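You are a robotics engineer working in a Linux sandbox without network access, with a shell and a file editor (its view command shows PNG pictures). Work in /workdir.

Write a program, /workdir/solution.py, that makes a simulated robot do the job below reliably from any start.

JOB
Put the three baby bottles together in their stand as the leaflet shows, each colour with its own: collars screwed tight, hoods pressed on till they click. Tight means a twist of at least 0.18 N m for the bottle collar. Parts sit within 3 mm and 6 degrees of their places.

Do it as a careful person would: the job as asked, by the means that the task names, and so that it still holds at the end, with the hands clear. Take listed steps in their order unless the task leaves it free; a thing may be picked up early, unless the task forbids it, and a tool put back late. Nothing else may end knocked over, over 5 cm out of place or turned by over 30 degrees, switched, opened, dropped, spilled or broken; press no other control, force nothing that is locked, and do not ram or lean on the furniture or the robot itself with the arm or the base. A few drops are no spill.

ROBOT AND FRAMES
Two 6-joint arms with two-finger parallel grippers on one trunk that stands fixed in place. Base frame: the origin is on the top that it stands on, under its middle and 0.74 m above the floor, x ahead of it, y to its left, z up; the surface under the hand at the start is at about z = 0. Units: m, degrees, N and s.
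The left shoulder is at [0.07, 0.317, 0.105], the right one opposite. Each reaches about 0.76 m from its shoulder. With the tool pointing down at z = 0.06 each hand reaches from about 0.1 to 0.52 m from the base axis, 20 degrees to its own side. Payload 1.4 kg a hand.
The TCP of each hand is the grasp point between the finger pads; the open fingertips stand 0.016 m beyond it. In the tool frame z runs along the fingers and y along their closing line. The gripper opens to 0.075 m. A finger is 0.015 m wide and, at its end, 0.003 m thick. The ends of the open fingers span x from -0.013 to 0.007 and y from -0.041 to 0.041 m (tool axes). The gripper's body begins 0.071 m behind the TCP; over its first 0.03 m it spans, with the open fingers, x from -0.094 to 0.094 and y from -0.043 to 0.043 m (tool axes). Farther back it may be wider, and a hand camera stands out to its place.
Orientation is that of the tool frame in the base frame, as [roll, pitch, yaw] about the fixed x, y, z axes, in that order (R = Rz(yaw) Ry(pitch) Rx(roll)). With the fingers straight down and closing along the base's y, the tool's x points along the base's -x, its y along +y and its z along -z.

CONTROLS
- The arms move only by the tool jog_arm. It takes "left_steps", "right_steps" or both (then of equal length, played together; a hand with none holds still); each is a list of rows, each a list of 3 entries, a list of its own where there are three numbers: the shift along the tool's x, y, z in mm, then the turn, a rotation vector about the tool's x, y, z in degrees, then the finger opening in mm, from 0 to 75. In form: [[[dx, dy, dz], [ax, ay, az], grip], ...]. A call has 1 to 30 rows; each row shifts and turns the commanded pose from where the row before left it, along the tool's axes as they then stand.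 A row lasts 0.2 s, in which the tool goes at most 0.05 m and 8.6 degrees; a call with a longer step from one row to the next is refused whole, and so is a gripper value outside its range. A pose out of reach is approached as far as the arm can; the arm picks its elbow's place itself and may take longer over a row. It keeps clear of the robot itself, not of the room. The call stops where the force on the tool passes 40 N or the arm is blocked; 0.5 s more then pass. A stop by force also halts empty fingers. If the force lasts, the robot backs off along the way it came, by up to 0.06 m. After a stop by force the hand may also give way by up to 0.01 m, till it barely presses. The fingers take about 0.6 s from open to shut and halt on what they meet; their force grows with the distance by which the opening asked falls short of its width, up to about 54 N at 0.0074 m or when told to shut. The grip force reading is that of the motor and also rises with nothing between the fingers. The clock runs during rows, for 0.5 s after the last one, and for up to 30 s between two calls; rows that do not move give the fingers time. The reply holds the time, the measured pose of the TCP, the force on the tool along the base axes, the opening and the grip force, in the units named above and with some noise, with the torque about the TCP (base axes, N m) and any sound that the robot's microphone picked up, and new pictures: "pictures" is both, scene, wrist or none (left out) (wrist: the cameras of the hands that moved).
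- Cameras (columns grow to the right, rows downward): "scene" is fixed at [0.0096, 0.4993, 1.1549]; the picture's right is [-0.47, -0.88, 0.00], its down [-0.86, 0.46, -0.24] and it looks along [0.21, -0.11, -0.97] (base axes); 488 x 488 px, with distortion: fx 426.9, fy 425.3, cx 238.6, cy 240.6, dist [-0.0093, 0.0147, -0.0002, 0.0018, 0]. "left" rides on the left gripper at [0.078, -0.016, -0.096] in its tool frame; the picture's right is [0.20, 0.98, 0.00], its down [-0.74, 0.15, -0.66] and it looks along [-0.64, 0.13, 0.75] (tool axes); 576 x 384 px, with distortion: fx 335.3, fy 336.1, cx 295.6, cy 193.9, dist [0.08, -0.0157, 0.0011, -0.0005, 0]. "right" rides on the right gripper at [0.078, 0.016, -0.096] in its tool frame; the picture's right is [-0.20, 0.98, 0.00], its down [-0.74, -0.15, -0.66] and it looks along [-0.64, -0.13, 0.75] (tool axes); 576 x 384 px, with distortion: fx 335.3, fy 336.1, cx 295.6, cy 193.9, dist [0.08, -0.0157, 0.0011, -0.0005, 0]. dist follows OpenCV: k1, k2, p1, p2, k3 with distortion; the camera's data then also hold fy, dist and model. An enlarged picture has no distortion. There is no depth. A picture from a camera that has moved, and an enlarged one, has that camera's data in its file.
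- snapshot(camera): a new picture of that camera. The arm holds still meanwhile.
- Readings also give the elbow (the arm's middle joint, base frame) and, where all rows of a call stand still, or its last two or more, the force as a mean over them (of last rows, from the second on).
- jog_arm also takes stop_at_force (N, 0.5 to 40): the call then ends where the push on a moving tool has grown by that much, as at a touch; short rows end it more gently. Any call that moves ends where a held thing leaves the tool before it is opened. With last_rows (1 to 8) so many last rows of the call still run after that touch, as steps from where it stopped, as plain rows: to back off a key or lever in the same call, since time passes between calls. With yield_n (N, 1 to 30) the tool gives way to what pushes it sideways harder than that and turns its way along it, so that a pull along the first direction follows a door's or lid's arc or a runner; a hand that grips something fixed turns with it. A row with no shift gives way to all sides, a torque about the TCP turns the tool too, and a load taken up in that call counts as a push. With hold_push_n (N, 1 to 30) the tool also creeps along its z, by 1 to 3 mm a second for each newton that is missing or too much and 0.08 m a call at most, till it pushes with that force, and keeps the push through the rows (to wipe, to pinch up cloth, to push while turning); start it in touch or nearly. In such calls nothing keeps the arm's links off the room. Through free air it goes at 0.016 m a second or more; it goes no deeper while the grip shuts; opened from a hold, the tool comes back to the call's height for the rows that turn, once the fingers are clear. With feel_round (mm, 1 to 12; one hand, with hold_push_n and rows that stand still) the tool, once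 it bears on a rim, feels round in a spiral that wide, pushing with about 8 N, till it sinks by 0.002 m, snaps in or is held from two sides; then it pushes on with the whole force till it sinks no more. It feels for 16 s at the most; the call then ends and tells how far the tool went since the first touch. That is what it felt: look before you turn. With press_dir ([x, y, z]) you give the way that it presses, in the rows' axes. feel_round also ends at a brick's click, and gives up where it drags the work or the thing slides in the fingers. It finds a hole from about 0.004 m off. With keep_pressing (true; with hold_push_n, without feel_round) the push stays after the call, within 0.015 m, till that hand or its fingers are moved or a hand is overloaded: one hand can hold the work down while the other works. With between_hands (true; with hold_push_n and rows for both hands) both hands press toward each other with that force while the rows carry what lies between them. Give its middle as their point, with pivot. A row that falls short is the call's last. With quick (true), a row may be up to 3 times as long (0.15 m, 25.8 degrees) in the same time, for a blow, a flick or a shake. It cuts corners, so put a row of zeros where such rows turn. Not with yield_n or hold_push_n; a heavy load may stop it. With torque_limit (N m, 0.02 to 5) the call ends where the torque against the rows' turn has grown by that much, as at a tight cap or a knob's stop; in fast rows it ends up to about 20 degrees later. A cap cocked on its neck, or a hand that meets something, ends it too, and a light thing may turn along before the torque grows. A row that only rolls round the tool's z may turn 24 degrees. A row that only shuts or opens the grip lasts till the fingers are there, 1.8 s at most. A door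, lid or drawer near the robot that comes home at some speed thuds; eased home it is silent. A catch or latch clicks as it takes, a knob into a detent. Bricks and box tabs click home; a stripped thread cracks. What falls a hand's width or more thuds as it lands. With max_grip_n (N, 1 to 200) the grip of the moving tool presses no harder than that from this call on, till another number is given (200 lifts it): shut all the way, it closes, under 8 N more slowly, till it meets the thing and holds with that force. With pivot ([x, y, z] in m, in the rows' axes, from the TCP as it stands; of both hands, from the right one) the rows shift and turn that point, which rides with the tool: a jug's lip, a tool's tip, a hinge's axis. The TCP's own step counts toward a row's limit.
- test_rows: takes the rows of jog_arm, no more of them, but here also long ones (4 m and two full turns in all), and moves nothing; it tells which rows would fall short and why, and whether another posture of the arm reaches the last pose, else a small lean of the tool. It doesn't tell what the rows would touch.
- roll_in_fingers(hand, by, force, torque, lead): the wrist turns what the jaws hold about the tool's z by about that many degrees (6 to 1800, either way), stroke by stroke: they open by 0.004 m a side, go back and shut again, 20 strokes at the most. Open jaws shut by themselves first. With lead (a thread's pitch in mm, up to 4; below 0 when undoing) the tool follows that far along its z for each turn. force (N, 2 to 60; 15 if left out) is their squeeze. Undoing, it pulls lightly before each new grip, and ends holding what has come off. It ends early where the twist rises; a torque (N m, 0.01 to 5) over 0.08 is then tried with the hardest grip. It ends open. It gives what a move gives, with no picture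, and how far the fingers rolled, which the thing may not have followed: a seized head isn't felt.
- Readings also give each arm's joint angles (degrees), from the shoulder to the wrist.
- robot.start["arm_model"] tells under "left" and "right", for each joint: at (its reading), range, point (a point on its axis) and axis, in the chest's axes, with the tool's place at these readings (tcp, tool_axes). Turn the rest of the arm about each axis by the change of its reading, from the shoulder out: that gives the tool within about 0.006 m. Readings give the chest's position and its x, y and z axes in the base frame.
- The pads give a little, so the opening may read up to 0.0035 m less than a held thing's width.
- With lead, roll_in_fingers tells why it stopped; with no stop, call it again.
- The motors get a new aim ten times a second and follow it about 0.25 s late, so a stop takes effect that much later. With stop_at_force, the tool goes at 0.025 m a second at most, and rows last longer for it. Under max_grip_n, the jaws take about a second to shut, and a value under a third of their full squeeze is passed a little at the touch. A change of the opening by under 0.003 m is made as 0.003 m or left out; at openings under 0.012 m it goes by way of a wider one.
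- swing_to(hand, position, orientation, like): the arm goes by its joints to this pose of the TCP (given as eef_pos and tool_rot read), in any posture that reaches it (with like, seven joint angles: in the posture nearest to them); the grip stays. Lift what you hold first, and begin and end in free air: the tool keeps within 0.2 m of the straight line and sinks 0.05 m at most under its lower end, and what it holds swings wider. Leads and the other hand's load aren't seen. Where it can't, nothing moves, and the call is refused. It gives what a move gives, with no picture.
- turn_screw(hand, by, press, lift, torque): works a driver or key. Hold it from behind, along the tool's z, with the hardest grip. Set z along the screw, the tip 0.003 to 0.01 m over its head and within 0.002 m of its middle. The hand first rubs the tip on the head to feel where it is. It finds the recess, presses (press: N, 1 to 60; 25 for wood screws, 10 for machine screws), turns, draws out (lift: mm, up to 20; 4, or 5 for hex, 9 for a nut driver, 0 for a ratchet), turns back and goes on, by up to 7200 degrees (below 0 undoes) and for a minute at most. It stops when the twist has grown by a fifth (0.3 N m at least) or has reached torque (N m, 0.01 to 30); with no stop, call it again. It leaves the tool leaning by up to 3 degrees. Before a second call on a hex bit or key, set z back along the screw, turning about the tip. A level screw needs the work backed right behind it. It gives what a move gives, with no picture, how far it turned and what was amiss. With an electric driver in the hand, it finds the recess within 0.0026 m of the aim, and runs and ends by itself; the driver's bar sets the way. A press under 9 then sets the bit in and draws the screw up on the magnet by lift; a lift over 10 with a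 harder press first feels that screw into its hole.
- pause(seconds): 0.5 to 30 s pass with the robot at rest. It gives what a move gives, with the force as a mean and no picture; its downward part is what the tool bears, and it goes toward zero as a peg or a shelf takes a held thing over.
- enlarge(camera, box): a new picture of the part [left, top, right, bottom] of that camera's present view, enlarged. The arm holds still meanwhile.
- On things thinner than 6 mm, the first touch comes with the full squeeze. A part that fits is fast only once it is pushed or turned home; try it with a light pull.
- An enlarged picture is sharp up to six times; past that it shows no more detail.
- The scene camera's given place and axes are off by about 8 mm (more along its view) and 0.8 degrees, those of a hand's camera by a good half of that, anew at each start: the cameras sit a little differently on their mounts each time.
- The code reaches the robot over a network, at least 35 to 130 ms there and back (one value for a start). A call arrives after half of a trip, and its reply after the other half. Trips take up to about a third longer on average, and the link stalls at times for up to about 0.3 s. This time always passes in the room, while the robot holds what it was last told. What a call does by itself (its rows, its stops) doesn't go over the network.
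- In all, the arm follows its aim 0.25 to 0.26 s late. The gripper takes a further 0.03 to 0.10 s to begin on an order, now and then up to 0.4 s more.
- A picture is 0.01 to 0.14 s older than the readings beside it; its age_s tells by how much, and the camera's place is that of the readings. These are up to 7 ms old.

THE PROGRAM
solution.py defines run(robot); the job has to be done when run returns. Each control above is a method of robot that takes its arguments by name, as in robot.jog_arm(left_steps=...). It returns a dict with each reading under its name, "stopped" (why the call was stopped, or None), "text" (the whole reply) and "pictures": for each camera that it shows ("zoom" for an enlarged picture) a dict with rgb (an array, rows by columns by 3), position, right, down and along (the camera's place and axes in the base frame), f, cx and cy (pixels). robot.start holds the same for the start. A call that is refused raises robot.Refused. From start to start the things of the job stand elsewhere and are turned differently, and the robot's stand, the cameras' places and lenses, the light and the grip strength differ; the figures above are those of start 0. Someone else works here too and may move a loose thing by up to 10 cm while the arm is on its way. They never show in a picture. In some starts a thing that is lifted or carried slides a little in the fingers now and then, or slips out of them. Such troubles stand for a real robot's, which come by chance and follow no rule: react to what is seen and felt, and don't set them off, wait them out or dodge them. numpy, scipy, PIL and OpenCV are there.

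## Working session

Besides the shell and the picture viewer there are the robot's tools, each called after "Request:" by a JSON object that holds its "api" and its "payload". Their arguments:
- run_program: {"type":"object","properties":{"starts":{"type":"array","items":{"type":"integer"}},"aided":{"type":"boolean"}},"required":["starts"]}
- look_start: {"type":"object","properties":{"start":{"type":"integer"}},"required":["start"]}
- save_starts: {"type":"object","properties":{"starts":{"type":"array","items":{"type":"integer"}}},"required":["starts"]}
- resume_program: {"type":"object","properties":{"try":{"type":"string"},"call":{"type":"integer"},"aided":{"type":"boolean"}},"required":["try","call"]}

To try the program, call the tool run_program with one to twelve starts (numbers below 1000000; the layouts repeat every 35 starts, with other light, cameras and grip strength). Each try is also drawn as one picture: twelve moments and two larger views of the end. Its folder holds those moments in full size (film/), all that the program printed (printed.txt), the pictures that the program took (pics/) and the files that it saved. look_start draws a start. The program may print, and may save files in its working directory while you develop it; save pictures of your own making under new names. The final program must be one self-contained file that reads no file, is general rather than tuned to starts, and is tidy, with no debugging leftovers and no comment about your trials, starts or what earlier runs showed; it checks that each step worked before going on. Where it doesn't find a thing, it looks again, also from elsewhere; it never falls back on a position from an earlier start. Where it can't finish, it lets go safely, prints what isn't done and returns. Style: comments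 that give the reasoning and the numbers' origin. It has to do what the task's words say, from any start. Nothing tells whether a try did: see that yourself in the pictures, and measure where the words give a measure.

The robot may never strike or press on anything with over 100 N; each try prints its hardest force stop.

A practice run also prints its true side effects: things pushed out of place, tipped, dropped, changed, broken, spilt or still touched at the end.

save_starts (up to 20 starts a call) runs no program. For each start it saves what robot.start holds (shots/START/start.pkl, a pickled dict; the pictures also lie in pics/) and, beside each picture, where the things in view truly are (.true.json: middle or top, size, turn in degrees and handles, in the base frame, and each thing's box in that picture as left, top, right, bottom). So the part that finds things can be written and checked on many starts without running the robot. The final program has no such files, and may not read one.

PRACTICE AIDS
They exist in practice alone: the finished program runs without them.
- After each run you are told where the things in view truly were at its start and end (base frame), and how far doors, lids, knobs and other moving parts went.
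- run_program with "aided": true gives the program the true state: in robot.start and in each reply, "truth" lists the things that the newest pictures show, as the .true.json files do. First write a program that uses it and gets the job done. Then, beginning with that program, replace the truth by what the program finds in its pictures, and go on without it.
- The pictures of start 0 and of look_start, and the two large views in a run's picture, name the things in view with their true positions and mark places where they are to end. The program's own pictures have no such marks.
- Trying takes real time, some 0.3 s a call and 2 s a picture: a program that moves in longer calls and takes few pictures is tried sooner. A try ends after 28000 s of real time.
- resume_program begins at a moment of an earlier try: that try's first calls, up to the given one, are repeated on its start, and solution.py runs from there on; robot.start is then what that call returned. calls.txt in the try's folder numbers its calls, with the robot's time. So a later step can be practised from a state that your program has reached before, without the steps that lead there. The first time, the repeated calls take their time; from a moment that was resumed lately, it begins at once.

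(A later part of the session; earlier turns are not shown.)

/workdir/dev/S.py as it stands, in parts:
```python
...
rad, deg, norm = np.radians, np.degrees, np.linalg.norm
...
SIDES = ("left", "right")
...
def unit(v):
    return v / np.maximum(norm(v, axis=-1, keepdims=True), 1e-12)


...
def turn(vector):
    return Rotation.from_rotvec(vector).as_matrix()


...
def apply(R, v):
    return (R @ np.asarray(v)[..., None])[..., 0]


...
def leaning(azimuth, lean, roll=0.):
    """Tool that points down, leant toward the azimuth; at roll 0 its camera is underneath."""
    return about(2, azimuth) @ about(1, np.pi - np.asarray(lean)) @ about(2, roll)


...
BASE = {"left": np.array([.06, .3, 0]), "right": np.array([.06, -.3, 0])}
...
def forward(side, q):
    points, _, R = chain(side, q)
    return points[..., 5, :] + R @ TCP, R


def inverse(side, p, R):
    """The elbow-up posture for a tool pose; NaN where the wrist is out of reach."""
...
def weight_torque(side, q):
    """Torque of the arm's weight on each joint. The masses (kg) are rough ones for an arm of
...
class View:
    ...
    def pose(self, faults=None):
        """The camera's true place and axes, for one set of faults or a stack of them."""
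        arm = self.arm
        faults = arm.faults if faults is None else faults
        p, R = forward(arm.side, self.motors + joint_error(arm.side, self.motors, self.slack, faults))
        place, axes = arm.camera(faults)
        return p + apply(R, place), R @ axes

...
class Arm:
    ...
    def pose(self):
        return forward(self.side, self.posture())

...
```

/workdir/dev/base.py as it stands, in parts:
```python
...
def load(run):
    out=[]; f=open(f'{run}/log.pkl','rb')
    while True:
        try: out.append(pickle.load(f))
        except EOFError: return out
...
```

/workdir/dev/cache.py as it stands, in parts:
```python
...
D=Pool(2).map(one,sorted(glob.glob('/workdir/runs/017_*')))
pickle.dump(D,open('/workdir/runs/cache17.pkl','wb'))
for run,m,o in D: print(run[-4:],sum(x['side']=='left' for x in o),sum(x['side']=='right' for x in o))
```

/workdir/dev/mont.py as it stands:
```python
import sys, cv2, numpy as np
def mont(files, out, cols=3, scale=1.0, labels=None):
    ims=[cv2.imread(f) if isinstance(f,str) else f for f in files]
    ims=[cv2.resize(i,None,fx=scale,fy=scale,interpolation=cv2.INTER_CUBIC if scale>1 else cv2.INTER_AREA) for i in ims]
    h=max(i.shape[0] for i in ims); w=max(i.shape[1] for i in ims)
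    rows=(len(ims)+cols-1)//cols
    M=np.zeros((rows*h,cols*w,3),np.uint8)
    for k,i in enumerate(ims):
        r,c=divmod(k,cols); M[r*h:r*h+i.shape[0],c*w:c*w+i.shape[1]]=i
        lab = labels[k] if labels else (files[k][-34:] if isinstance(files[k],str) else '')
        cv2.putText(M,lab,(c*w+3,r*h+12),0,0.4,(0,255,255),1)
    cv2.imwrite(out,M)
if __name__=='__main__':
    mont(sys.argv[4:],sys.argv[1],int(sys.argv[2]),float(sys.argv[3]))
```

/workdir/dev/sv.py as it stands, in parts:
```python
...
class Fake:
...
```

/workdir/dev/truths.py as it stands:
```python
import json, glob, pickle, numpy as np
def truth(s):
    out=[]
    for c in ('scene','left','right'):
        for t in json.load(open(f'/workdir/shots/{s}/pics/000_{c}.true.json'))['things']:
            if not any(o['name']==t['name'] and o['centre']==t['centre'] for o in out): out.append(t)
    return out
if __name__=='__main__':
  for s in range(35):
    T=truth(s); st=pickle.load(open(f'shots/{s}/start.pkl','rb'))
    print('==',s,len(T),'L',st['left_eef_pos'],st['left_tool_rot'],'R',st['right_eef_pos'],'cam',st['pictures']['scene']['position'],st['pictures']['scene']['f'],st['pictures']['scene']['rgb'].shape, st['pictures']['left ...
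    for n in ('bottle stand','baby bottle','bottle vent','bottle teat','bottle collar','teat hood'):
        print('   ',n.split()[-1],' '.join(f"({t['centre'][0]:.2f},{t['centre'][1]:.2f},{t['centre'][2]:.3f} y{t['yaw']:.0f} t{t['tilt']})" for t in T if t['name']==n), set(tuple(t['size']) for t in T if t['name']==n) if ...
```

```bash
cd /workdir; cat > dev/t2.py <<'E'
from sv import *
D=pickle.load(open('/workdir/runs/cache17.pkl','rb'))
def prep(o):
    return dict(m=np.array([x['motors'] for x in o]),s=np.array([x['slack'] for x in o]),c=np.array([x['c'] for x in o]),X=np.array([x['true'] for x in o]),
      L=np.array([np.linalg.inv(np.linalg.cholesky(x['C']+np.eye(3)*.0005**2)) for x in o]),n=np.array([x['n'] for x in o]),kind=[x['kind'] for x in o])
def model(side,d,mount,x,opt):
    tq=weight_torque(side,d['m'])
    e=x[0:6]+x[6:12]*tq+x[12:18]*d['s']+x[18:24]*np.tanh(tq/.05)
    p,R=forward(side,d['m']+e)
    Rb=turn(x[30:33]); p=(p-BASE[side])@Rb.T+BASE[side]+x[33:36]; R=Rb@R
    pl,ax=mount[0]+x[24:27],turn(x[27:30])@mount[1]
    p,R=p+R@pl,R@ax
    return apply(R.swapaxes(1,2),d['X']-p)*np.array([1+x[36],1+x[36],1+x[37]])
for name,sp in dict(base={},tanh={'t':.5},nosag={'sag':1e-4,'t':.5},basepose={'b':1},scale={'sc':.01}).items():
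    tot=[];X=[]
    for run,M,o in D:
      for side in SIDES:
        d=prep([x for x in o if x['side']==side]); m0,C,mount=M[side]
        S_=np.r_[rad([2]*6),rad([1e-3,.3,.3,1,2,1e-3])*sp.get('sag',1),rad([.2]*6),rad([1e-4,1e-4,1e-4,1,1,1e-4])*sp.get('t',1e-4),[.002]*3,rad([.5]*3),rad([1]*3)*sp.get('b',1e-4),np.array([.005]*3)*sp.get('b',1e-4),[sp.get('sc',1e-6)]*2]
        x0=np.zeros(38); x0[24:30]=m0
        f=lambda z: np.r_[apply(d['L'],model(side,d,mount,x0+z*S_,sp)-d['c']).ravel(),z]
        r=least_squares(f,np.zeros(38),loss='soft_l1',f_scale=2)
        x=x0+r.x*S_; e=model(side,d,mount,x,sp)-d['c']; w=norm(apply(d['L'],e),axis=1); u=unit(d['c']); lat=norm(e-u*(e*u).sum(1)[:,None],axis=1)
        tot.append((r.cost,np.median(w),np.median(lat)*1000,np.percentile(lat,90)*1000,np.median(abs((e*u).sum(1)))*1000)); X.append(r.x*S_)
        if name=='base': print(run[-4:],side,len(w),np.array(tot[-1]),'off',deg(x[:6]).round(1),'sag',deg(x[7:11]),'pl',deg(x[12:18]).round(1),'m',(x-x0)[24:27]*1000)
    X=np.array(X); print(name,np.mean(tot,0)); print('  mean',deg(X[:,:24].mean(0)),X[:,36:].mean(0)*100); print('  sd  ',deg(X[:,:24].std(0)),X[:,36:].std(0)*100)
E
cd dev; time python3 t2.py
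```

```text
1015 left 60 [390.64   3.76   4.87   6.63   2.9 ] off [ 0.3  2.5 -1.2  1.2 -0.2  4.7] sag [-0.12 -0.19  2.95  4.63] pl [ 0.5 -0.5 -0.4  0.2 -0.3 -0.2] m [3.39 1.12 0.3 ]
1015 right 24 [42.15  1.64  1.8   4.45  2.39] off [ 0.  -1.  -0.3  1.7 -0.1 -1.2] sag [ 0.24  0.07 -1.09 -0.11] pl [-0.  -0.  -0.2  0.  -0.2  0.2] m [-0.16  0.73 -0.94]
1016 left 29 [47.5   1.21  1.89  3.54  1.87] off [ 0.7  0.5 -0.7  1.6 -0.6 -1.4] sag [-0.02 -0.02 -0.3   1.34] pl [ 0.  -0.  -0.1  0.1  0.1  0.1] m [ 2.41 -1.53 -0.62]
1016 right 50 [62.51  1.22  1.58  3.37  2.01] off [ 0.7 -2.8  0.9 -1.7  1.3 -1.4] sag [0.16 0.16 0.39 1.07] pl [-0.  -0.1 -0.1 -0.1 -0.1 -0.1] m [ 0.89 -0.45  0.14]
1017 left 50 [505.77   4.63   7.2   12.46   2.32] off [ 2.3 -1.1  1.2  1.8  2.7 -0.2] sag [ 0.07  0.04 -3.51  0.31] pl [ 0.5  0.  -0.1  0.5 -0.1 -0.2] m [ 1.21 -0.56  2.24]
1017 right 16 [20.93  1.17  1.46  2.19  1.54] off [ 0.6  0.3 -0.8  0.   0.6 -2.5] sag [ 0.08 -0.01  0.99 -0.46] pl [ 0.1  0.1 -0.1 -0.   0.2 -0.1] m [ 0.02  0.46 -0.06]
1018 left 42 [665.23   6.85   9.08  15.49   8.03] off [-1.  -0.1  0.3  1.5 -1.1 -3.9] sag [-0.12  0.1   0.75 -0.18] pl [ 0.1 -1.1 -0.7 -0.1 -0.2 -0.2] m [  5.13 -12.86   0.11]
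1018 right 18 [193.79   3.36   7.45  11.91   9.3 ] off [ 1.8  1.8 -1.7 -1.8  0.3 -1.1] sag [-0.09 -0.28 -0.34 -0.78] pl [-0.1 -0.3  0.4 -0.3  0.1 -0.1] m [-2.13 -2.05 -0.79]
1019 left 43 [87.02  1.61  2.29  3.68  2.25] off [ 0.3 -1.3  0.8  0.3  0.9  1.1] sag [ 0.17 -0.06 -0.48  2.13] pl [ 0.2 -0.  -0.2 -0.  -0.3  0.1] m [-1.36  1.74 -0.37]
1019 right 21 [119.3    2.76  11.14  16.77  11.54] off [ 0.3  0.1  1.2 -3.7 -0.5  2.9] sag [-0.1   0.16  0.21  3.56] pl [ 0.1 -0.2  0.3  0.2  0.1 -0.8] m [ 1.16  2.11 -1.2 ]
1020 left 30 [43.16  1.34  2.06  4.85  1.75] off [ 0.4 -0.7  0.2  1.6  0.4 -1. ] sag [ 0.04 -0.01 -1.52  1.  ] pl [ 0.3 -0.  -0.   0.1 -0.2 -0.1] m [0.49 1.75 0.15]
1020 right 46 [153.95   2.64   2.53   5.55   1.44] off [-1.2 -0.7 -0.4  1.2 -2.4 -0.4] sag [ 0.23 -0.05 -0.62  1.77] pl [ 0.2  0.2 -0.2  0.2 -0.  -0.3] m [-0.45 -3.81 -0.52]
1021 left 51 [442.62   4.49   4.4    7.66   2.54] off [ 0.3  0.5 -0.7  0.2  2.1  3. ] sag [-0.21 -0.02 -0.71  2.45] pl [-0.1 -0.   0.2  0.3  0.2  0. ] m [ 1.25  0.31 -0.49]
1021 right 26 [20.49  0.88  1.28  2.73  1.7 ] off [ 1.   0.6 -0.3 -0.2  1.7  0.5] sag [-0.05 -0.04  0.7   0.42] pl [-0.  -0.1 -0.1  0.  -0.   0.1] m [ 0.24 -0.7  -0.19]
1022 left 51 [127.49   2.19   2.21   3.61   2.93] off [ 0.5  0.3 -0.4  0.8  1.   2.4] sag [ 0.02 -0.11  0.91  1.54] pl [ 0.2 -0.2 -0.2 -0.  -0.2  0.1] m [-0.42 -0.64 -0.41]
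1022 right 19 [47.06  1.86  6.94 10.63 10.03] off [-0.5 -1.4  1.4 -2.7 -2.5  0.6] sag [ 0.09  0.18 -0.28 -0.31] pl [ 0.1 -0.2  0.   0.   0.2  0.1] m [-1.04 -0.13  0.1 ]
1023 left 51 [338.78   2.55   4.19   9.77   2.84] off [-0.6  1.5 -0.6  0.9 -2.9 -1.6] sag [-0.05 -0.06  0.46 -0.16] pl [ 0.1 -0.3 -0.2  0.  -0.1  0.3] m [ 1.03 -2.41 -0.84]
1023 right 28 [39.14  1.62  2.    3.79  2.8 ] off [ 0.6 -0.5 -0.3 -1.1  0.5 -2.3] sag [ 0.06 -0.01  1.22  0.3 ] pl [-0.   0.   0.  -0.   0.1  0. ] m [-0.75 -0.02 -0.76]
1024 left 35 [318.22   4.58   5.52  13.26   3.27] off [ 0.8  2.6  0.1  1.4  0.6 -0.1] sag [-0.4   0.19 -1.12  1.28] pl [-0.2 -0.1 -0.2  0.4  0.4 -0.3] m [ 6.68 -2.08 -4.11]
1024 right 52 [74.53  1.36  2.22  4.94  2.98] off [-0.2 -0.7  0.7 -0.9 -0.5 -0.6] sag [ 0.04  0.12 -0.    1.69] pl [ 0.1  0.1  0.   0.1  0.  -0.1] m [0.02 1.15 0.2 ]
1025 left 34 [93.18  2.09  2.18  4.08  2.87] off [-1.2 -1.8  0.8 -0.1 -1.8  0.4] sag [ 0.09  0.15 -1.28 -0.31] pl [-0.2  0.  -0.1 -0.   0.1 -0.1] m [ 0.43 -1.22 -0.56]
1025 right 34 [173.5    3.53   3.3    6.41   2.18] off [-0.1 -2.1  0.1  0.7 -1.6  0.6] sag [ 0.48  0.22 -0.09  0.37] pl [-0.3 -0.1 -0.6  0.2  0.3 -0.1] m [ 0.52  2.96 -1.7 ]
1026 left 34 [52.47  1.54  1.66  2.44  3.52] off [-0.4 -0.1 -0.6  0.5 -0.1  2.2] sag [ 0.04 -0.09  0.44  0.71] pl [ 0.  -0.   0.  -0.1  0.   0.1] m [-0.97  1.22 -0.38]
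1026 right 36 [339.61   3.91   7.54  14.27   9.48] off [ 0.6  2.4  2.3 -3.6 -1.1 -2.5] sag [-0.83  0.06 -0.46  1.6 ] pl [ 0.2  0.   0.8 -0.2 -0.2 -0.2] m [-3.43 -5.94 -0.18]
base [183.29   2.62   4.03   7.27   3.94]
  mean [ 0.26 -0.05  0.08 -0.02 -0.14 -0.07  0.   -0.01  0.02 -0.12  0.99  0.    0.07 -0.12 -0.07  0.06 -0.   -0.07 -0.   -0.   -0.    0.    0.    0.  ] [-0.  0.]
  sd   [0.82 1.41 0.91 1.63 1.42 1.99 0.   0.24 0.12 1.18 1.28 0.   0.18 0.25 0.3  0.17 0.2  0.21 0.   0.   0.   0.   0.   0.  ] [0. 0.]
tanh [175.03   2.52   3.84   7.04   3.89]
  mean [ 0.21 -0.11 -0.03  0.   -0.14 -0.12 -0.    0.    0.03  0.04 -0.5  -0.    0.11 -0.12 -0.07  0.06  0.01 -0.08 -0.   -0.   -0.    0.    0.33 -0.  ] [-0.  0.]
  sd   [1.03 1.41 0.9  1.54 1.56 2.04 0.   0.26 0.13 1.29 9.06 0.   0.25 0.26 0.32 0.21 0.18 0.21 0.   0.   0.   0.08 1.78 0.  ] [0. 0.]
nosag [183.16   2.67   4.01   7.24   3.94]
  mean [ 0.24 -0.18  0.33 -0.15 -0.15 -0.09 -0.    0.    0.    0.   -0.   -0.    0.1  -0.11 -0.06  0.04 -0.02 -0.07 -0.   -0.   -0.   -0.    0.2   0.  ] [-0.  0.]
  sd   [0.85 1.29 1.69 1.88 1.4  1.94 0.   0.   0.   0.   0.   0.   0.21 0.24 0.28 0.25 0.32 0.22 0.   0.   0.   0.09 0.56 0.  ] [0. 0.]
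basepose [28.42  0.82  1.13  2.29  2.12]
  mean [ 0.06  0.05  0.05  0.09  0.   -0.14 -0.    0.03  0.   -0.01  1.07  0.    0.07  0.    0.    0.02 -0.01  0.01  0.   -0.   -0.    0.    0.    0.  ] [0. 0.]
  sd   [0.35 0.61 0.71 1.78 1.49 1.91 0.   0.06 0.08 0.28 0.59 0.   0.05 0.05 0.06 0.04 0.1  0.06 0.   0.   0.   0.   0.   0.  ] [0. 0.]
scale [177.31   2.52   4.13   7.18   3.72]
  mean [ 0.22  0.21  0.05  0.   -0.17 -0.1   0.   -0.02  0.01 -0.15  0.77 -0.    0.07 -0.12 -0.07  0.05 -0.   -0.08 -0.   -0.    0.   -0.    0.   -0.  ] [-0.28  0.14]
  sd   [0.78 1.52 0.94 1.77 1.39 1.97 0.   0.25 0.12 1.21 1.37 0.   0.18 0.28 0.31 0.16 0.18 0.2  0.   0.   0.   0.   0.   0.  ] [0.83 0.86]
real	0m15.552s
user	0m15.256s
sys	0m0.077s
```

```bash
cd /workdir/dev; sed -i "s/^for name,sp in .*/for name,sp in dict(base={'b':2}).items():/; s/'m',(x-x0)\[24:27\]\*1000)/'B',deg(x[30:33]),(x[33:36]*1000).round(1))/; s/,'pl',deg(x\[12:18\]).round(1)//; s/'off',deg(x\[:6\]).round(1)/'off',deg(x[:6]+np.eye(6)[0]*x[32]).round(1)/" t2.py; python3 t2.py; python3 - <<'E'
import pickle,glob
from base import load
for r in sorted(glob.glob('/workdir/runs/017_*'))[:12]:
    s=load(r)[0][3]; print(r[-4:],s['chest position'],s['chest axes'],s['arm_model']['left'].keys() if isinstance(s['arm_model']['left'],dict) else '')
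print(s['arm_model']['left'])
E
```

```text
1015 left 60 [39.46  0.95  0.77  2.28  2.15] off [-0.3 -0.5  0.3  1.6 -0.8  3.4] sag [ 0.03 -0.01 -0.29  1.51] B [ 0.22 -0.44 -0.14] [ 7.4 -2.4 -2. ]
1015 right 24 [7.45 0.58 0.73 1.53 1.04] off [-0.1  0.   0.9  0.6 -1.2 -1.1] sag [0.1  0.13 0.12 0.63] B [ 0.64 -1.29 -0.04] [ 9.  -1.3  0.1]
1016 left 29 [15.37  0.69  0.95  2.08  2.86] off [-0.  -1.   0.3  1.  -0.6 -2. ] sag [0.05 0.05 0.25 0.92] B [ 0.49  0.13 -0.01] [5.7 1.4 3.2]
1016 right 50 [22.94  0.79  0.68  1.89  1.76] off [ 0.3 -0.7  0.5 -1.3  1.3 -1.5] sag [ 0.04  0.08 -0.01  1.93] B [ 0.12 -0.91  0.17] [ 0.4  2.7 -0.9]
1017 left 50 [45.37  0.95  1.09  2.15  1.71] off [ 0.7  0.7  0.5  2.3  1.2 -1.1] sag [-0.03 -0.02  0.32  1.23] B [-0.1  -1.07  0.35] [11.5 -0.  -1.1]
1017 right 16 [6.18 0.52 0.92 1.68 1.18] off [ 0.4 -0.2  0.4 -0.3  0.9 -2.6] sag [-0.    0.07  0.22  0.63] B [ 0.28 -0.69  0.22] [ 2.5  5.  -2.9]
1018 left 42 [51.86  1.1   1.22  2.58  2.78] off [ 0.6  1.1  0.7  3.4  0.4 -2.2] sag [ 0.05 -0.03 -0.28  1.53] B [ 0.25 -1.63  0.29] [15.8  0.7  1.2]
1018 right 18 [27.2   1.05  3.44  4.99  4.22] off [ 0.5  0.  -2.3 -3.6  1.4 -2.4] sag [ 0.11 -0.25 -0.21  0.67] B [-1.41  0.01  0.23] [-24.1  -0.4   0.7]
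1019 left 43 [36.96  0.77  0.94  1.85  1.98] off [0.4 0.2 0.3 0.5 1.1 1.1] sag [ 0.04 -0.   -0.05  1.46] B [-0.01 -0.95  0.22] [ 3.1 -0.2  0. ]
1019 right 21 [20.21  0.66  1.91  2.89  1.68] off [ 0.4  0.4 -1.4 -2.7  0.4  3.5] sag [ 0.05 -0.12  0.2   1.36] B [-1.37 -0.53  0.19] [-17.1  -7.6   0.5]
1020 left 30 [15.08  0.86  0.69  2.03  3.05] off [-0.1  0.1  0.2  1.3  1.  -1.7] sag [ 0.01  0.02  0.02 -0.47] B [ 0.43 -0.19 -0.04] [5.7 3.8 4. ]
1020 right 46 [18.53  0.65  0.96  1.96  1.14] off [-0.4 -0.6  0.3  0.7 -1.9  0.7] sag [ 0.18  0.02 -0.12  0.27] B [ 0.07 -1.23 -0.2 ] [ 4.9 -2.3 -3. ]
1021 left 51 [32.13  0.92  1.09  2.84  1.62] off [ 0.8  0.9 -0.4 -0.9  2.9  2.5] sag [-0.01 -0.05 -0.71  0.46] B [ 0.59 -0.71  0.38] [-7.5  1.8  1.4]
1021 right 26 [12.78  0.63  1.71  3.11  1.11] off [ 0.6 -0.  -0.  -0.4  1.9  0.2] sag [-0.07 -0.01  0.04  1.14] B [-0.36  0.29  0.31] [-2.3  2.3  0.1]
1022 left 51 [37.91  0.87  0.74  1.93  1.86] off [ 0.4  1.4 -0.1  0.8  0.7  2.4] sag [-0.01 -0.09 -0.11  1.47] B [ 0.42 -0.99  0.19] [ 3.  -1.4  1.3]
1022 right 19 [7.89 0.45 1.17 2.04 1.74] off [-0.6 -0.3 -0.5 -1.9 -2.3  0.9] sag [0.12 0.   0.15 0.77] B [ 0.14 -0.13 -0.29] [-7.8 -3.3 -0.4]
1023 left 51 [54.23  0.95  0.9   2.08  2.22] off [-0.4  1.1  0.4  0.8 -2.7 -0.9] sag [-0.05  0.01  0.07  1.5 ] B [-0.06 -1.36 -0.21] [ 7.8 -3.9  1.3]
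1023 right 28 [12.35  0.67  0.87  1.8   1.81] off [ 0.3 -0.4 -0.2 -1.6  1.  -2.6] sag [0.03 0.03 0.19 0.62] B [-0.04 -0.36  0.14] [-6.1  1.  -2.1]
1024 left 35 [17.74  0.58  0.88  1.85  1.9 ] off [ 0.1  0.4  1.4  2.1  1.5 -0.2] sag [ 0.03  0.15 -0.18  0.18] B [-0.14 -0.72  0.07] [17.1  2.4  7. ]
1024 right 52 [49.39  0.86  1.19  2.54  2.33] off [-0.3 -0.7  0.2 -0.4 -0.8 -0.5] sag [0.03 0.05 0.66 1.54] B [-0.69 -0.75 -0.13] [ 0.5 -2.3 -3.3]
1025 left 34 [35.67  1.28  1.45  3.82  3.59] off [-0.3  0.1  0.6  0.4 -1.   1.5] sag [-0.03  0.04 -0.5   1.77] B [ 0.35 -1.61 -0.13] [ 4.9 -1.9 -2.8]
1025 right 34 [22.97  0.87  0.85  1.8   2.69] off [-0.8  0.3  0.5  1.5 -2.5 -0.5] sag [0.05 0.04 0.16 1.49] B [-0.33 -0.39 -0.42] [ 6.8 -1.4  4.3]
1026 left 34 [32.16  0.92  1.17  2.61  2.95] off [-0.3  0.9 -0.3 -0.5 -0.4  2. ] sag [-0.01 -0.02 -0.22  1.47] B [ 0.34 -0.58 -0.13] [-3.9 -0.4  2. ]
1026 right 36 [28.42  0.8   0.91  1.58  1.72] off [-0.3  0.4 -0.5 -2.7 -1.4 -2.6] sag [ 0.07 -0.03  0.06  1.67] B [ 0.43 -0.7  -0.16] [-12.2   1.9  -1. ]
base [27.09  0.81  1.14  2.33  2.13]
  mean [ 0.04  0.15  0.07  0.04  0.   -0.14  0.    0.03  0.   -0.01  1.07  0.    0.07 -0.    0.    0.02 -0.01  0.01 -0.    0.   -0.    0.    0.   -0.  ] [0. 0.]
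  sd   [0.22 0.63 0.75 1.69 1.49 1.92 0.   0.06 0.08 0.28 0.58 0.   0.05 0.06 0.06 0.04 0.1  0.06 0.   0.   0.   0.   0.   0.  ] [0. 0.]
1015 [-0.0, -0.0, 0.1048] [[1.0, 0.0, 0.0], [0.0, 1.0, 0.0], [0.0, 0.0, 1.0]] dict_keys(['at', 'range', 'point', 'axis', 'slides', 'tcp', 'tool_axes'])
1016 [-0.0001, 0.0001, 0.1051] [[1.0, 0.0, 0.0], [0.0, 1.0, 0.0], [0.0, 0.0, 1.0]] dict_keys(['at', 'range', 'point', 'axis', 'slides', 'tcp', 'tool_axes'])
1017 [-0.0001, 0.0002, 0.105] [[1.0, 0.0, 0.0], [0.0, 1.0, 0.0], [0.0, 0.0, 1.0]] dict_keys(['at', 'range', 'point', 'axis', 'slides', 'tcp', 'tool_axes'])
1018 [0.0, -0.0001, 0.1049] [[1.0, 0.0, 0.0], [0.0, 1.0, 0.0], [0.0, 0.0, 1.0]] dict_keys(['at', 'range', 'point', 'axis', 'slides', 'tcp', 'tool_axes'])
1019 [0.0, 0.0002, 0.1052] [[1.0, 0.0, 0.0], [0.0, 1.0, 0.0], [0.0, 0.0, 1.0]] dict_keys(['at', 'range', 'point', 'axis', 'slides', 'tcp', 'tool_axes'])
1020 [0.0001, 0.0, 0.105] [[1.0, 0.0, 0.0], [0.0, 1.0, 0.0], [0.0, 0.0, 1.0]] dict_keys(['at', 'range', 'point', 'axis', 'slides', 'tcp', 'tool_axes'])
1021 [-0.0, 0.0002, 0.105] [[1.0, 0.0, 0.0], [0.0, 1.0, 0.0], [0.0, 0.0, 1.0]] dict_keys(['at', 'range', 'point', 'axis', 'slides', 'tcp', 'tool_axes'])
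1022 [0.0001, -0.0001, 0.1051] [[1.0, 0.0, 0.0], [0.0, 1.0, 0.0], [0.0, 0.0, 1.0]] dict_keys(['at', 'range', 'point', 'axis', 'slides', 'tcp', 'tool_axes'])
1023 [0.0001, 0.0001, 0.105] [[1.0, 0.0, 0.0], [0.0, 1.0, 0.0], [0.0, 0.0, 1.0]] dict_keys(['at', 'range', 'point', 'axis', 'slides', 'tcp', 'tool_axes'])
1024 [-0.0, 0.0, 0.1049] [[1.0, 0.0, 0.0], [0.0, 1.0, 0.0], [0.0, 0.0, 1.0]] dict_keys(['at', 'range', 'point', 'axis', 'slides', 'tcp', 'tool_axes'])
1025 [0.0001, 0.0, 0.105] [[1.0, 0.0, 0.0], [0.0, 1.0, 0.0], [0.0, 0.0, 1.0]] dict_keys(['at', 'range', 'point', 'axis', 'slides', 'tcp', 'tool_axes'])
1026 [-0.0001, -0.0, 0.1049] [[1.0, 0.0, 0.0], [0.0, 1.0, 0.0], [0.0, 0.0, 1.0]] dict_keys(['at', 'range', 'point', 'axis', 'slides', 'tcp', 'tool_axes'])
{'at': [0.28, 24.84, 0.0, 72.66, 81.91, 90.11, 0.83], 'range': [[-148.0, 173.0], [-88.0, 118.0], [0.0, 0.0], [2.0, 175.0], [-88.0, 88.0], [2.0, 178.0], [-118.0, 118.0]], 'point': [[0.06, 0.3, -0.0409], [0.08, 0.2999, 0.0], [0.08, 0.2999, 0.0], [0.1909, 0.2993, 0.2396], [0.4416, 0.2981, 0.2671], [0.4819, 0.2979, 0.1935], [0.4428, 0.2982, 0.1578]], 'axis': [[0.0, 0.0, -1.0], [0.005, 1.0, 0.0], [0.0, 0.0, 0.0], [0.005, 1.0, 0.0], [0.005, 1.0, 0.0], [0.9999, -0.005, 0.0102], [-0.0103, -0.0018, 0.9999]], 'slides': [False, False, False, False, False, False, False], 'tcp': [0.4001, 0.298, 0.0264], 'tool_axes': [[-0.9999, -0.0095, -0.0103], [-0.0095, 1.0, 0.0017], [0.0103, 0.0018, -0.9999]]}
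```

```bash
cd /workdir/dev; cat > t2.py <<'E'
from sv import *
D=pickle.load(open('/workdir/runs/cache17.pkl','rb'))
def prep(o):
    return dict(m=np.array([x['motors'] for x in o]),s=np.array([x['slack'] for x in o]),c=np.array([x['c'] for x in o]),X=np.array([x['true'] for x in o]),
      L=np.array([np.linalg.inv(np.linalg.cholesky(x['C']+np.eye(3)*.0005**2)) for x in o]),n=np.array([x['n'] for x in o]),kind=[x['kind'] for x in o])
def tool(side,m,s,x,opt):
    tq=weight_torque(side,m)
    e=x[0:6]+x[6:12]*tq+x[12:18]*s+x[18:24]*np.tanh(tq/.05)
    p,R=forward(side,m+e)
    Rb=turn(x[30:33]); c=BASE[side]+[.3,0,.1]; p=(p-c)@Rb.T+c+x[33:36]+(p-c)*x[38:41]
    if not opt.get('posonly'): R=Rb@R
    return p,R
def model(side,d,mount,x,opt):
    p,R=tool(side,d['m'],d['s'],x,opt)
    pl,ax=mount[0]+x[24:27],turn(x[27:30])@mount[1]
    p,R=p+R@pl,R@ax
    return apply(R.swapaxes(1,2),d['X']-p)*np.array([1+x[36],1+x[36],1+x[37]])
V=dict(shift={'b':1e-4},both={'b':1},posonly={'b':1,'posonly':1},scale={'b':1,'sc':.01},stretch={'b':1,'st':.02},tanh={'b':1,'t':.5})
for name,sp in V.items():
    tot=[];X=[]
    for run,M,o in D:
      for side in SIDES:
        d=prep([x for x in o if x['side']==side]); m0,C,mount=M[side]
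        S_=np.r_[rad([1,1,1,2,2,2]),rad([1e-3,.1,.15,.5,1.5,1e-3])*sp.get('sag',1),rad([.1]*6),rad([1e-4,1e-4,1e-4,1,1,1e-4])*sp.get('t',1e-4),[.0015]*3,rad([.5]*3),rad([1.5]*3)*sp.get('b',1e-4),np.array([.015]*3),[sp.get('sc',1e-6)]*2,[sp.get('st',1e-6)]*3]
        x0=np.zeros(41); x0[24:30]=m0
        f=lambda z: np.r_[apply(d['L'],model(side,d,mount,x0+z*S_,sp)-d['c']).ravel(),z]
        r=least_squares(f,np.zeros(41),loss='soft_l1',f_scale=2)
        x=x0+r.x*S_; e=model(side,d,mount,x,sp)-d['c']; w=norm(apply(d['L'],e),axis=1); u=unit(d['c']); lat=norm(e-u*(e*u).sum(1)[:,None],axis=1)
        tot.append((r.cost,np.median(w),np.median(lat)*1000,np.percentile(lat,90)*1000,np.median(abs((e*u).sum(1)))*1000)); X.append(r.x*S_)
    X=np.array(X); print(name,np.mean(tot,0))
    for f in (np.mean,np.std): print('  ',deg(f(X[:,:18],0)),deg(f(X[:,30:33],0)),f(X[:,33:36],0)*1000,f(X[:,36:],0)*100)
    if name in('both','shift'):
      for P,lean in [((.4,.3,.13),0),((.3,.3,.05),0),((.4,.3,.05),0),((.5,.3,.05),0),((.35,.1,.05),0),((.35,.5,.05),0),((.4,.3,.1),25),((.4,.3,.1),45)]:
        E=[]
        for i,x in enumerate(X):
            side=SIDES[i%2]; P_=np.array(P)*[1,1-2*(i%2),1]; v=P_-BASE[side]; m=inverse(side,P_,leaning(np.arctan2(v[1],v[0]),rad(lean)))
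            E.append(tool(side,m,0,x,sp)[0]-P_)
        print('     ',P,lean,np.mean(E,0)*1000,np.std(E,0)*1000)
E
python3 t2.py
```

```text
shift [29.95  0.86  1.25  2.77  2.38]
   [ 0.06 -0.21  0.09  0.03 -0.02 -0.17  0.    0.01  0.02  0.05  0.92  0.    0.05  0.01  0.    0.01  0.    0.01] [-0. -0.  0.] [ 0.82 -0.22  1.03] [ 0.  0. -0.  0.  0.]
   [0.42 0.42 0.33 2.17 1.48 1.92 0.   0.03 0.05 0.13 0.42 0.   0.05 0.02 0.04 0.02 0.05 0.04] [0. 0. 0.] [9.48 2.51 2.79] [0. 0. 0. 0. 0.]
      (0.4, 0.3, 0.13) 0 [0.07 0.06 1.1 ] [1.33 1.23 1.96]
      (0.3, 0.3, 0.05) 0 [-0.07 -0.04  1.2 ] [1.83 1.59 1.99]
      (0.4, 0.3, 0.05) 0 [-0.06  0.06  1.12] [1.68 1.23 1.95]
      (0.5, 0.3, 0.05) 0 [0.13 0.16 0.88] [1.38 1.26 2.67]
      (0.35, 0.1, 0.05) 0 [0.04 2.99 1.09] [2.31 4.96 2.  ]
      (0.35, 0.5, 0.05) 0 [ 0.16 -2.95  1.09] [1.53 5.82 2.  ]
      (0.4, 0.3, 0.1) 25 [-0.35  0.06  0.87] [1.48 1.23 5.  ]
      (0.4, 0.3, 0.1) 45 [-0.47  0.06  0.61] [1.17 1.23 8.37]
both [28.14  0.83  1.1   2.32  2.24]
   [ 0.02  0.08  0.05  0.03 -0.01 -0.16  0.    0.02  0.01  0.03  0.91  0.    0.06 -0.    0.    0.01 -0.    0.01] [-0.   -0.56  0.04] [ 0.03 -0.02  3.17] [ 0.  0. -0.  0.  0.]
   [0.18 0.38 0.33 2.11 1.49 1.93 0.   0.03 0.04 0.13 0.4  0.   0.05 0.02 0.04 0.02 0.04 0.04] [0.48 0.45 0.26] [9.28 3.18 2.17] [0. 0. 0. 0. 0.]
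      (0.4, 0.3, 0.13) 0 [-0.56  0.02  1.99] [1.49 1.07 2.4 ]
      (0.3, 0.3, 0.05) 0 [-0.25 -0.07  1.76] [1.91 1.57 2.52]
      (0.4, 0.3, 0.05) 0 [-0.29  0.03  2.  ] [1.75 1.17 2.39]
      (0.5, 0.3, 0.05) 0 [-0.22  0.12  2.02] [1.37 1.2  2.89]
      (0.35, 0.1, 0.05) 0 [-0.18  3.03  0.7 ] [2.18 5.04 1.7 ]
      (0.35, 0.5, 0.05) 0 [-0.09 -3.04  2.14] [1.47 5.82 3.78]
      (0.4, 0.3, 0.1) 25 [-0.73  0.04  2.03] [1.58 1.05 5.62]
      (0.4, 0.3, 0.1) 45 [-0.83  0.06  1.97] [1.12 1.04 8.87]
posonly [28.68  0.85  1.23  2.62  2.25]
   [-0.17 -0.2   0.08 -0.   -0.01 -0.37  0.    0.02  0.02  0.05  0.81  0.    0.05  0.01  0.    0.01  0.01  0.01] [-0.06 -0.28  0.27] [1.23 1.02 2.01] [ 0.  0. -0. -0.  0.]
   [0.48 0.42 0.3  2.12 1.49 1.84 0.   0.03 0.04 0.1  0.39 0.   0.05 0.02 0.04 0.02 0.03 0.04] [0.48 0.35 0.45] [9.54 3.44 2.95] [0. 0. 0. 0. 0.]
scale [26.72  0.79  1.04  2.25  2.03]
   [ 0.02  0.13  0.02  0.06 -0.01 -0.15  0.    0.01  0.    0.02  0.76  0.    0.06 -0.    0.    0.01 -0.01  0.01] [-0.06 -0.52  0.04] [ 0.1  -0.01  1.89] [ 0.08  0.4  -0.    0.    0.  ]
   [0.18 0.35 0.32 2.1  1.5  1.95 0.   0.03 0.04 0.11 0.37 0.   0.05 0.02 0.04 0.02 0.04 0.04] [0.46 0.43 0.26] [9.31 3.14 2.73] [0.34 0.38 0.   0.   0.  ]
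stretch [27.54  0.81  1.1   2.33  2.24]
   [ 0.02  0.12 -0.01  0.08 -0.01 -0.15  0.    0.02 -0.   -0.02  0.78  0.    0.05 -0.    0.    0.   -0.    0.01] [-0.03 -0.54  0.04] [-0.5  -0.03  2.77] [ 0.    0.   -0.31 -0.1   0.08]
   [0.18 0.29 0.29 2.1  1.51 1.93 0.   0.03 0.03 0.07 0.39 0.   0.05 0.02 0.04 0.02 0.04 0.04] [0.5  0.47 0.26] [9.2  3.28 2.48] [0.   0.   0.5  0.33 0.35]
tanh [27.9   0.82  1.1   2.3   2.25]
   [ 0.01  0.08  0.05 -0.01 -0.01 -0.17  0.    0.02  0.01  0.06  0.39  0.    0.07 -0.   -0.    0.02 -0.    0.01] [ 0.   -0.56  0.03] [-0.01 -0.05  3.39] [ 0.  0. -0.  0.  0.]
   [0.18 0.38 0.32 2.   1.49 1.92 0.   0.03 0.04 0.13 0.29 0.   0.05 0.02 0.04 0.02 0.04 0.04] [0.48 0.45 0.26] [9.27 3.2  2.17] [0. 0. 0. 0. 0.]
```

```bash
cd /workdir/dev; cat >> t2.py <<'E'
for i,x in enumerate(X):
    side=SIDES[i%2]; st=load(D[i//2][0])[0][3]; a=Arm(Fake(st),side); p=a.pose()[0]
    P_=np.array([.4,.3*(1-2*(i%2)),.13]); m=inverse(side,P_,leaning(0,0))
    if norm(p-P_)>.05: print(D[i//2][0][-4:],side,p,'actual',(tool(side,a.motors,0,x,sp)[0]-p)*1000,'nominal',(tool(side,m,0,x,sp)[0]-P_)*1000)
E
sed -i "s/^V=dict(.*/V=dict(shift={'b':1e-4})/" t2.py; python3 t2.py | tail -8
cd /workdir; python3 - <<'E'
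import sys; sys.path.insert(0,'dev')
from truths import *
B=np.array([[.06,.3],[.06,-.3]])
out={}
for s in range(35):
    for t in truth(s):
        k=t['name'].split()[-1]+('_lying' if t['tilt']>50 else '')
        r=np.linalg.norm(B-t['centre'][:2],axis=1).min(); out.setdefault(k,[]).append((round(r,2),s))
for k,v in out.items(): v.sort(); print(k,len(v),[(float(a),b) for a,b in v[:3]],[(float(a),b) for a,b in v[-9:]])
E
```

```text
      (0.35, 0.5, 0.05) 0 [ 0.16 -2.95  1.09] [1.53 5.82 2.  ]
      (0.4, 0.3, 0.1) 25 [-0.35  0.06  0.87] [1.48 1.23 5.  ]
      (0.4, 0.3, 0.1) 45 [-0.47  0.06  0.61] [1.17 1.23 8.37]
1015 left [0.16 0.54 0.13] actual [ 2.7  -5.66  1.53] nominal [-0.44  0.81  2.32]
1020 right [ 0.16 -0.54  0.13] actual [ 5.02  4.38 -2.48] nominal [ 0.04  1.47 -1.99]
1021 left [0.16 0.54 0.13] actual [-0.1   6.21  2.65] nominal [-1.18 -0.36  3.67]
1022 left [0.16 0.54 0.13] actual [ 2.17 -2.06  2.6 ] nominal [0.5  0.06 2.72]
1023 left [0.16 0.54 0.13] actual [-0.79 -6.59  3.4 ] nominal [1.   0.5  3.41]Traceback (most recent call last):
  File "<stdin>", line 7, in <module>
KeyError: 'tilt'
```

```bash
cd /workdir; python3 - <<'E'
import sys; sys.path.insert(0,'dev')
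from truths import *
B=np.array([[.06,.3],[.06,-.3]])
out={}
for s in range(35):
    for t in truth(s):
        k=t['name'].split()[-1]+('_lying' if t.get('tilt',0)>50 else '')
        r=np.linalg.norm(B-t['centre'][:2],axis=1).min(); out.setdefault(k,[]).append((round(r,2),s))
for k,v in out.items(): v.sort(); print(k,len(v),[(float(a),b) for a,b in v[:4]],[(float(a),b) for a,b in v[-9:]])
print([t for t in truth(0) if 'tilt' not in t][:3])
E
```

```text
stand 35 [(0.2, 13), (0.24, 28), (0.26, 1), (0.26, 4)] [(0.36, 18), (0.37, 33), (0.38, 16), (0.39, 9), (0.39, 26), (0.39, 30), (0.4, 11), (0.41, 29), (0.42, 10)]
bottle 73 [(0.16, 3), (0.16, 16), (0.16, 22), (0.18, 0)] [(0.5, 28), (0.51, 15), (0.51, 19), (0.51, 34), (0.53, 5), (0.54, 30), (0.55, 3), (0.55, 8), (0.56, 21)]
vent_lying 97 [(0.11, 10), (0.12, 29), (0.14, 2), (0.14, 26)] [(0.52, 7), (0.52, 33), (0.53, 32), (0.54, 12), (0.54, 23), (0.56, 0), (0.56, 24), (0.58, 3), (0.62, 3)]
teat 98 [(0.15, 15), (0.15, 17), (0.15, 30), (0.16, 19)] [(0.5, 3), (0.5, 14), (0.5, 31), (0.52, 6), (0.53, 4), (0.53, 32), (0.53, 33), (0.56, 1), (0.56, 12)]
bottle_lying 30 [(0.15, 1), (0.18, 9), (0.22, 8), (0.22, 23)] [(0.56, 12), (0.57, 4), (0.58, 7), (0.59, 0), (0.59, 17), (0.6, 19), (0.62, 4), (0.68, 32), (0.69, 12)]
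collar 101 [(0.14, 9), (0.15, 24), (0.15, 28), (0.16, 11)] [(0.49, 32), (0.49, 34), (0.5, 6), (0.51, 14), (0.51, 23), (0.52, 3), (0.52, 24), (0.53, 5), (0.53, 30)]
hood 102 [(0.11, 15), (0.16, 23), (0.16, 26), (0.17, 17)] [(0.46, 24), (0.47, 1), (0.47, 5), (0.47, 14), (0.49, 10), (0.52, 8), (0.53, 33), (0.55, 27), (0.56, 33)]
board 20 [(0.29, 29), (0.3, 22), (0.31, 11), (0.31, 16)] [(0.34, 27), (0.35, 27), (0.35, 30), (0.36, 13), (0.38, 1), (0.38, 14), (0.38, 33), (0.42, 12), (0.42, 32)]
towel 1 [(0.3, 1)] [(0.3, 1)]
vent 2 [(0.32, 11), (0.32, 29)] [(0.32, 11), (0.32, 29)]
leaflet 1 [(0.5, 13)] [(0.5, 13)]
[]
```

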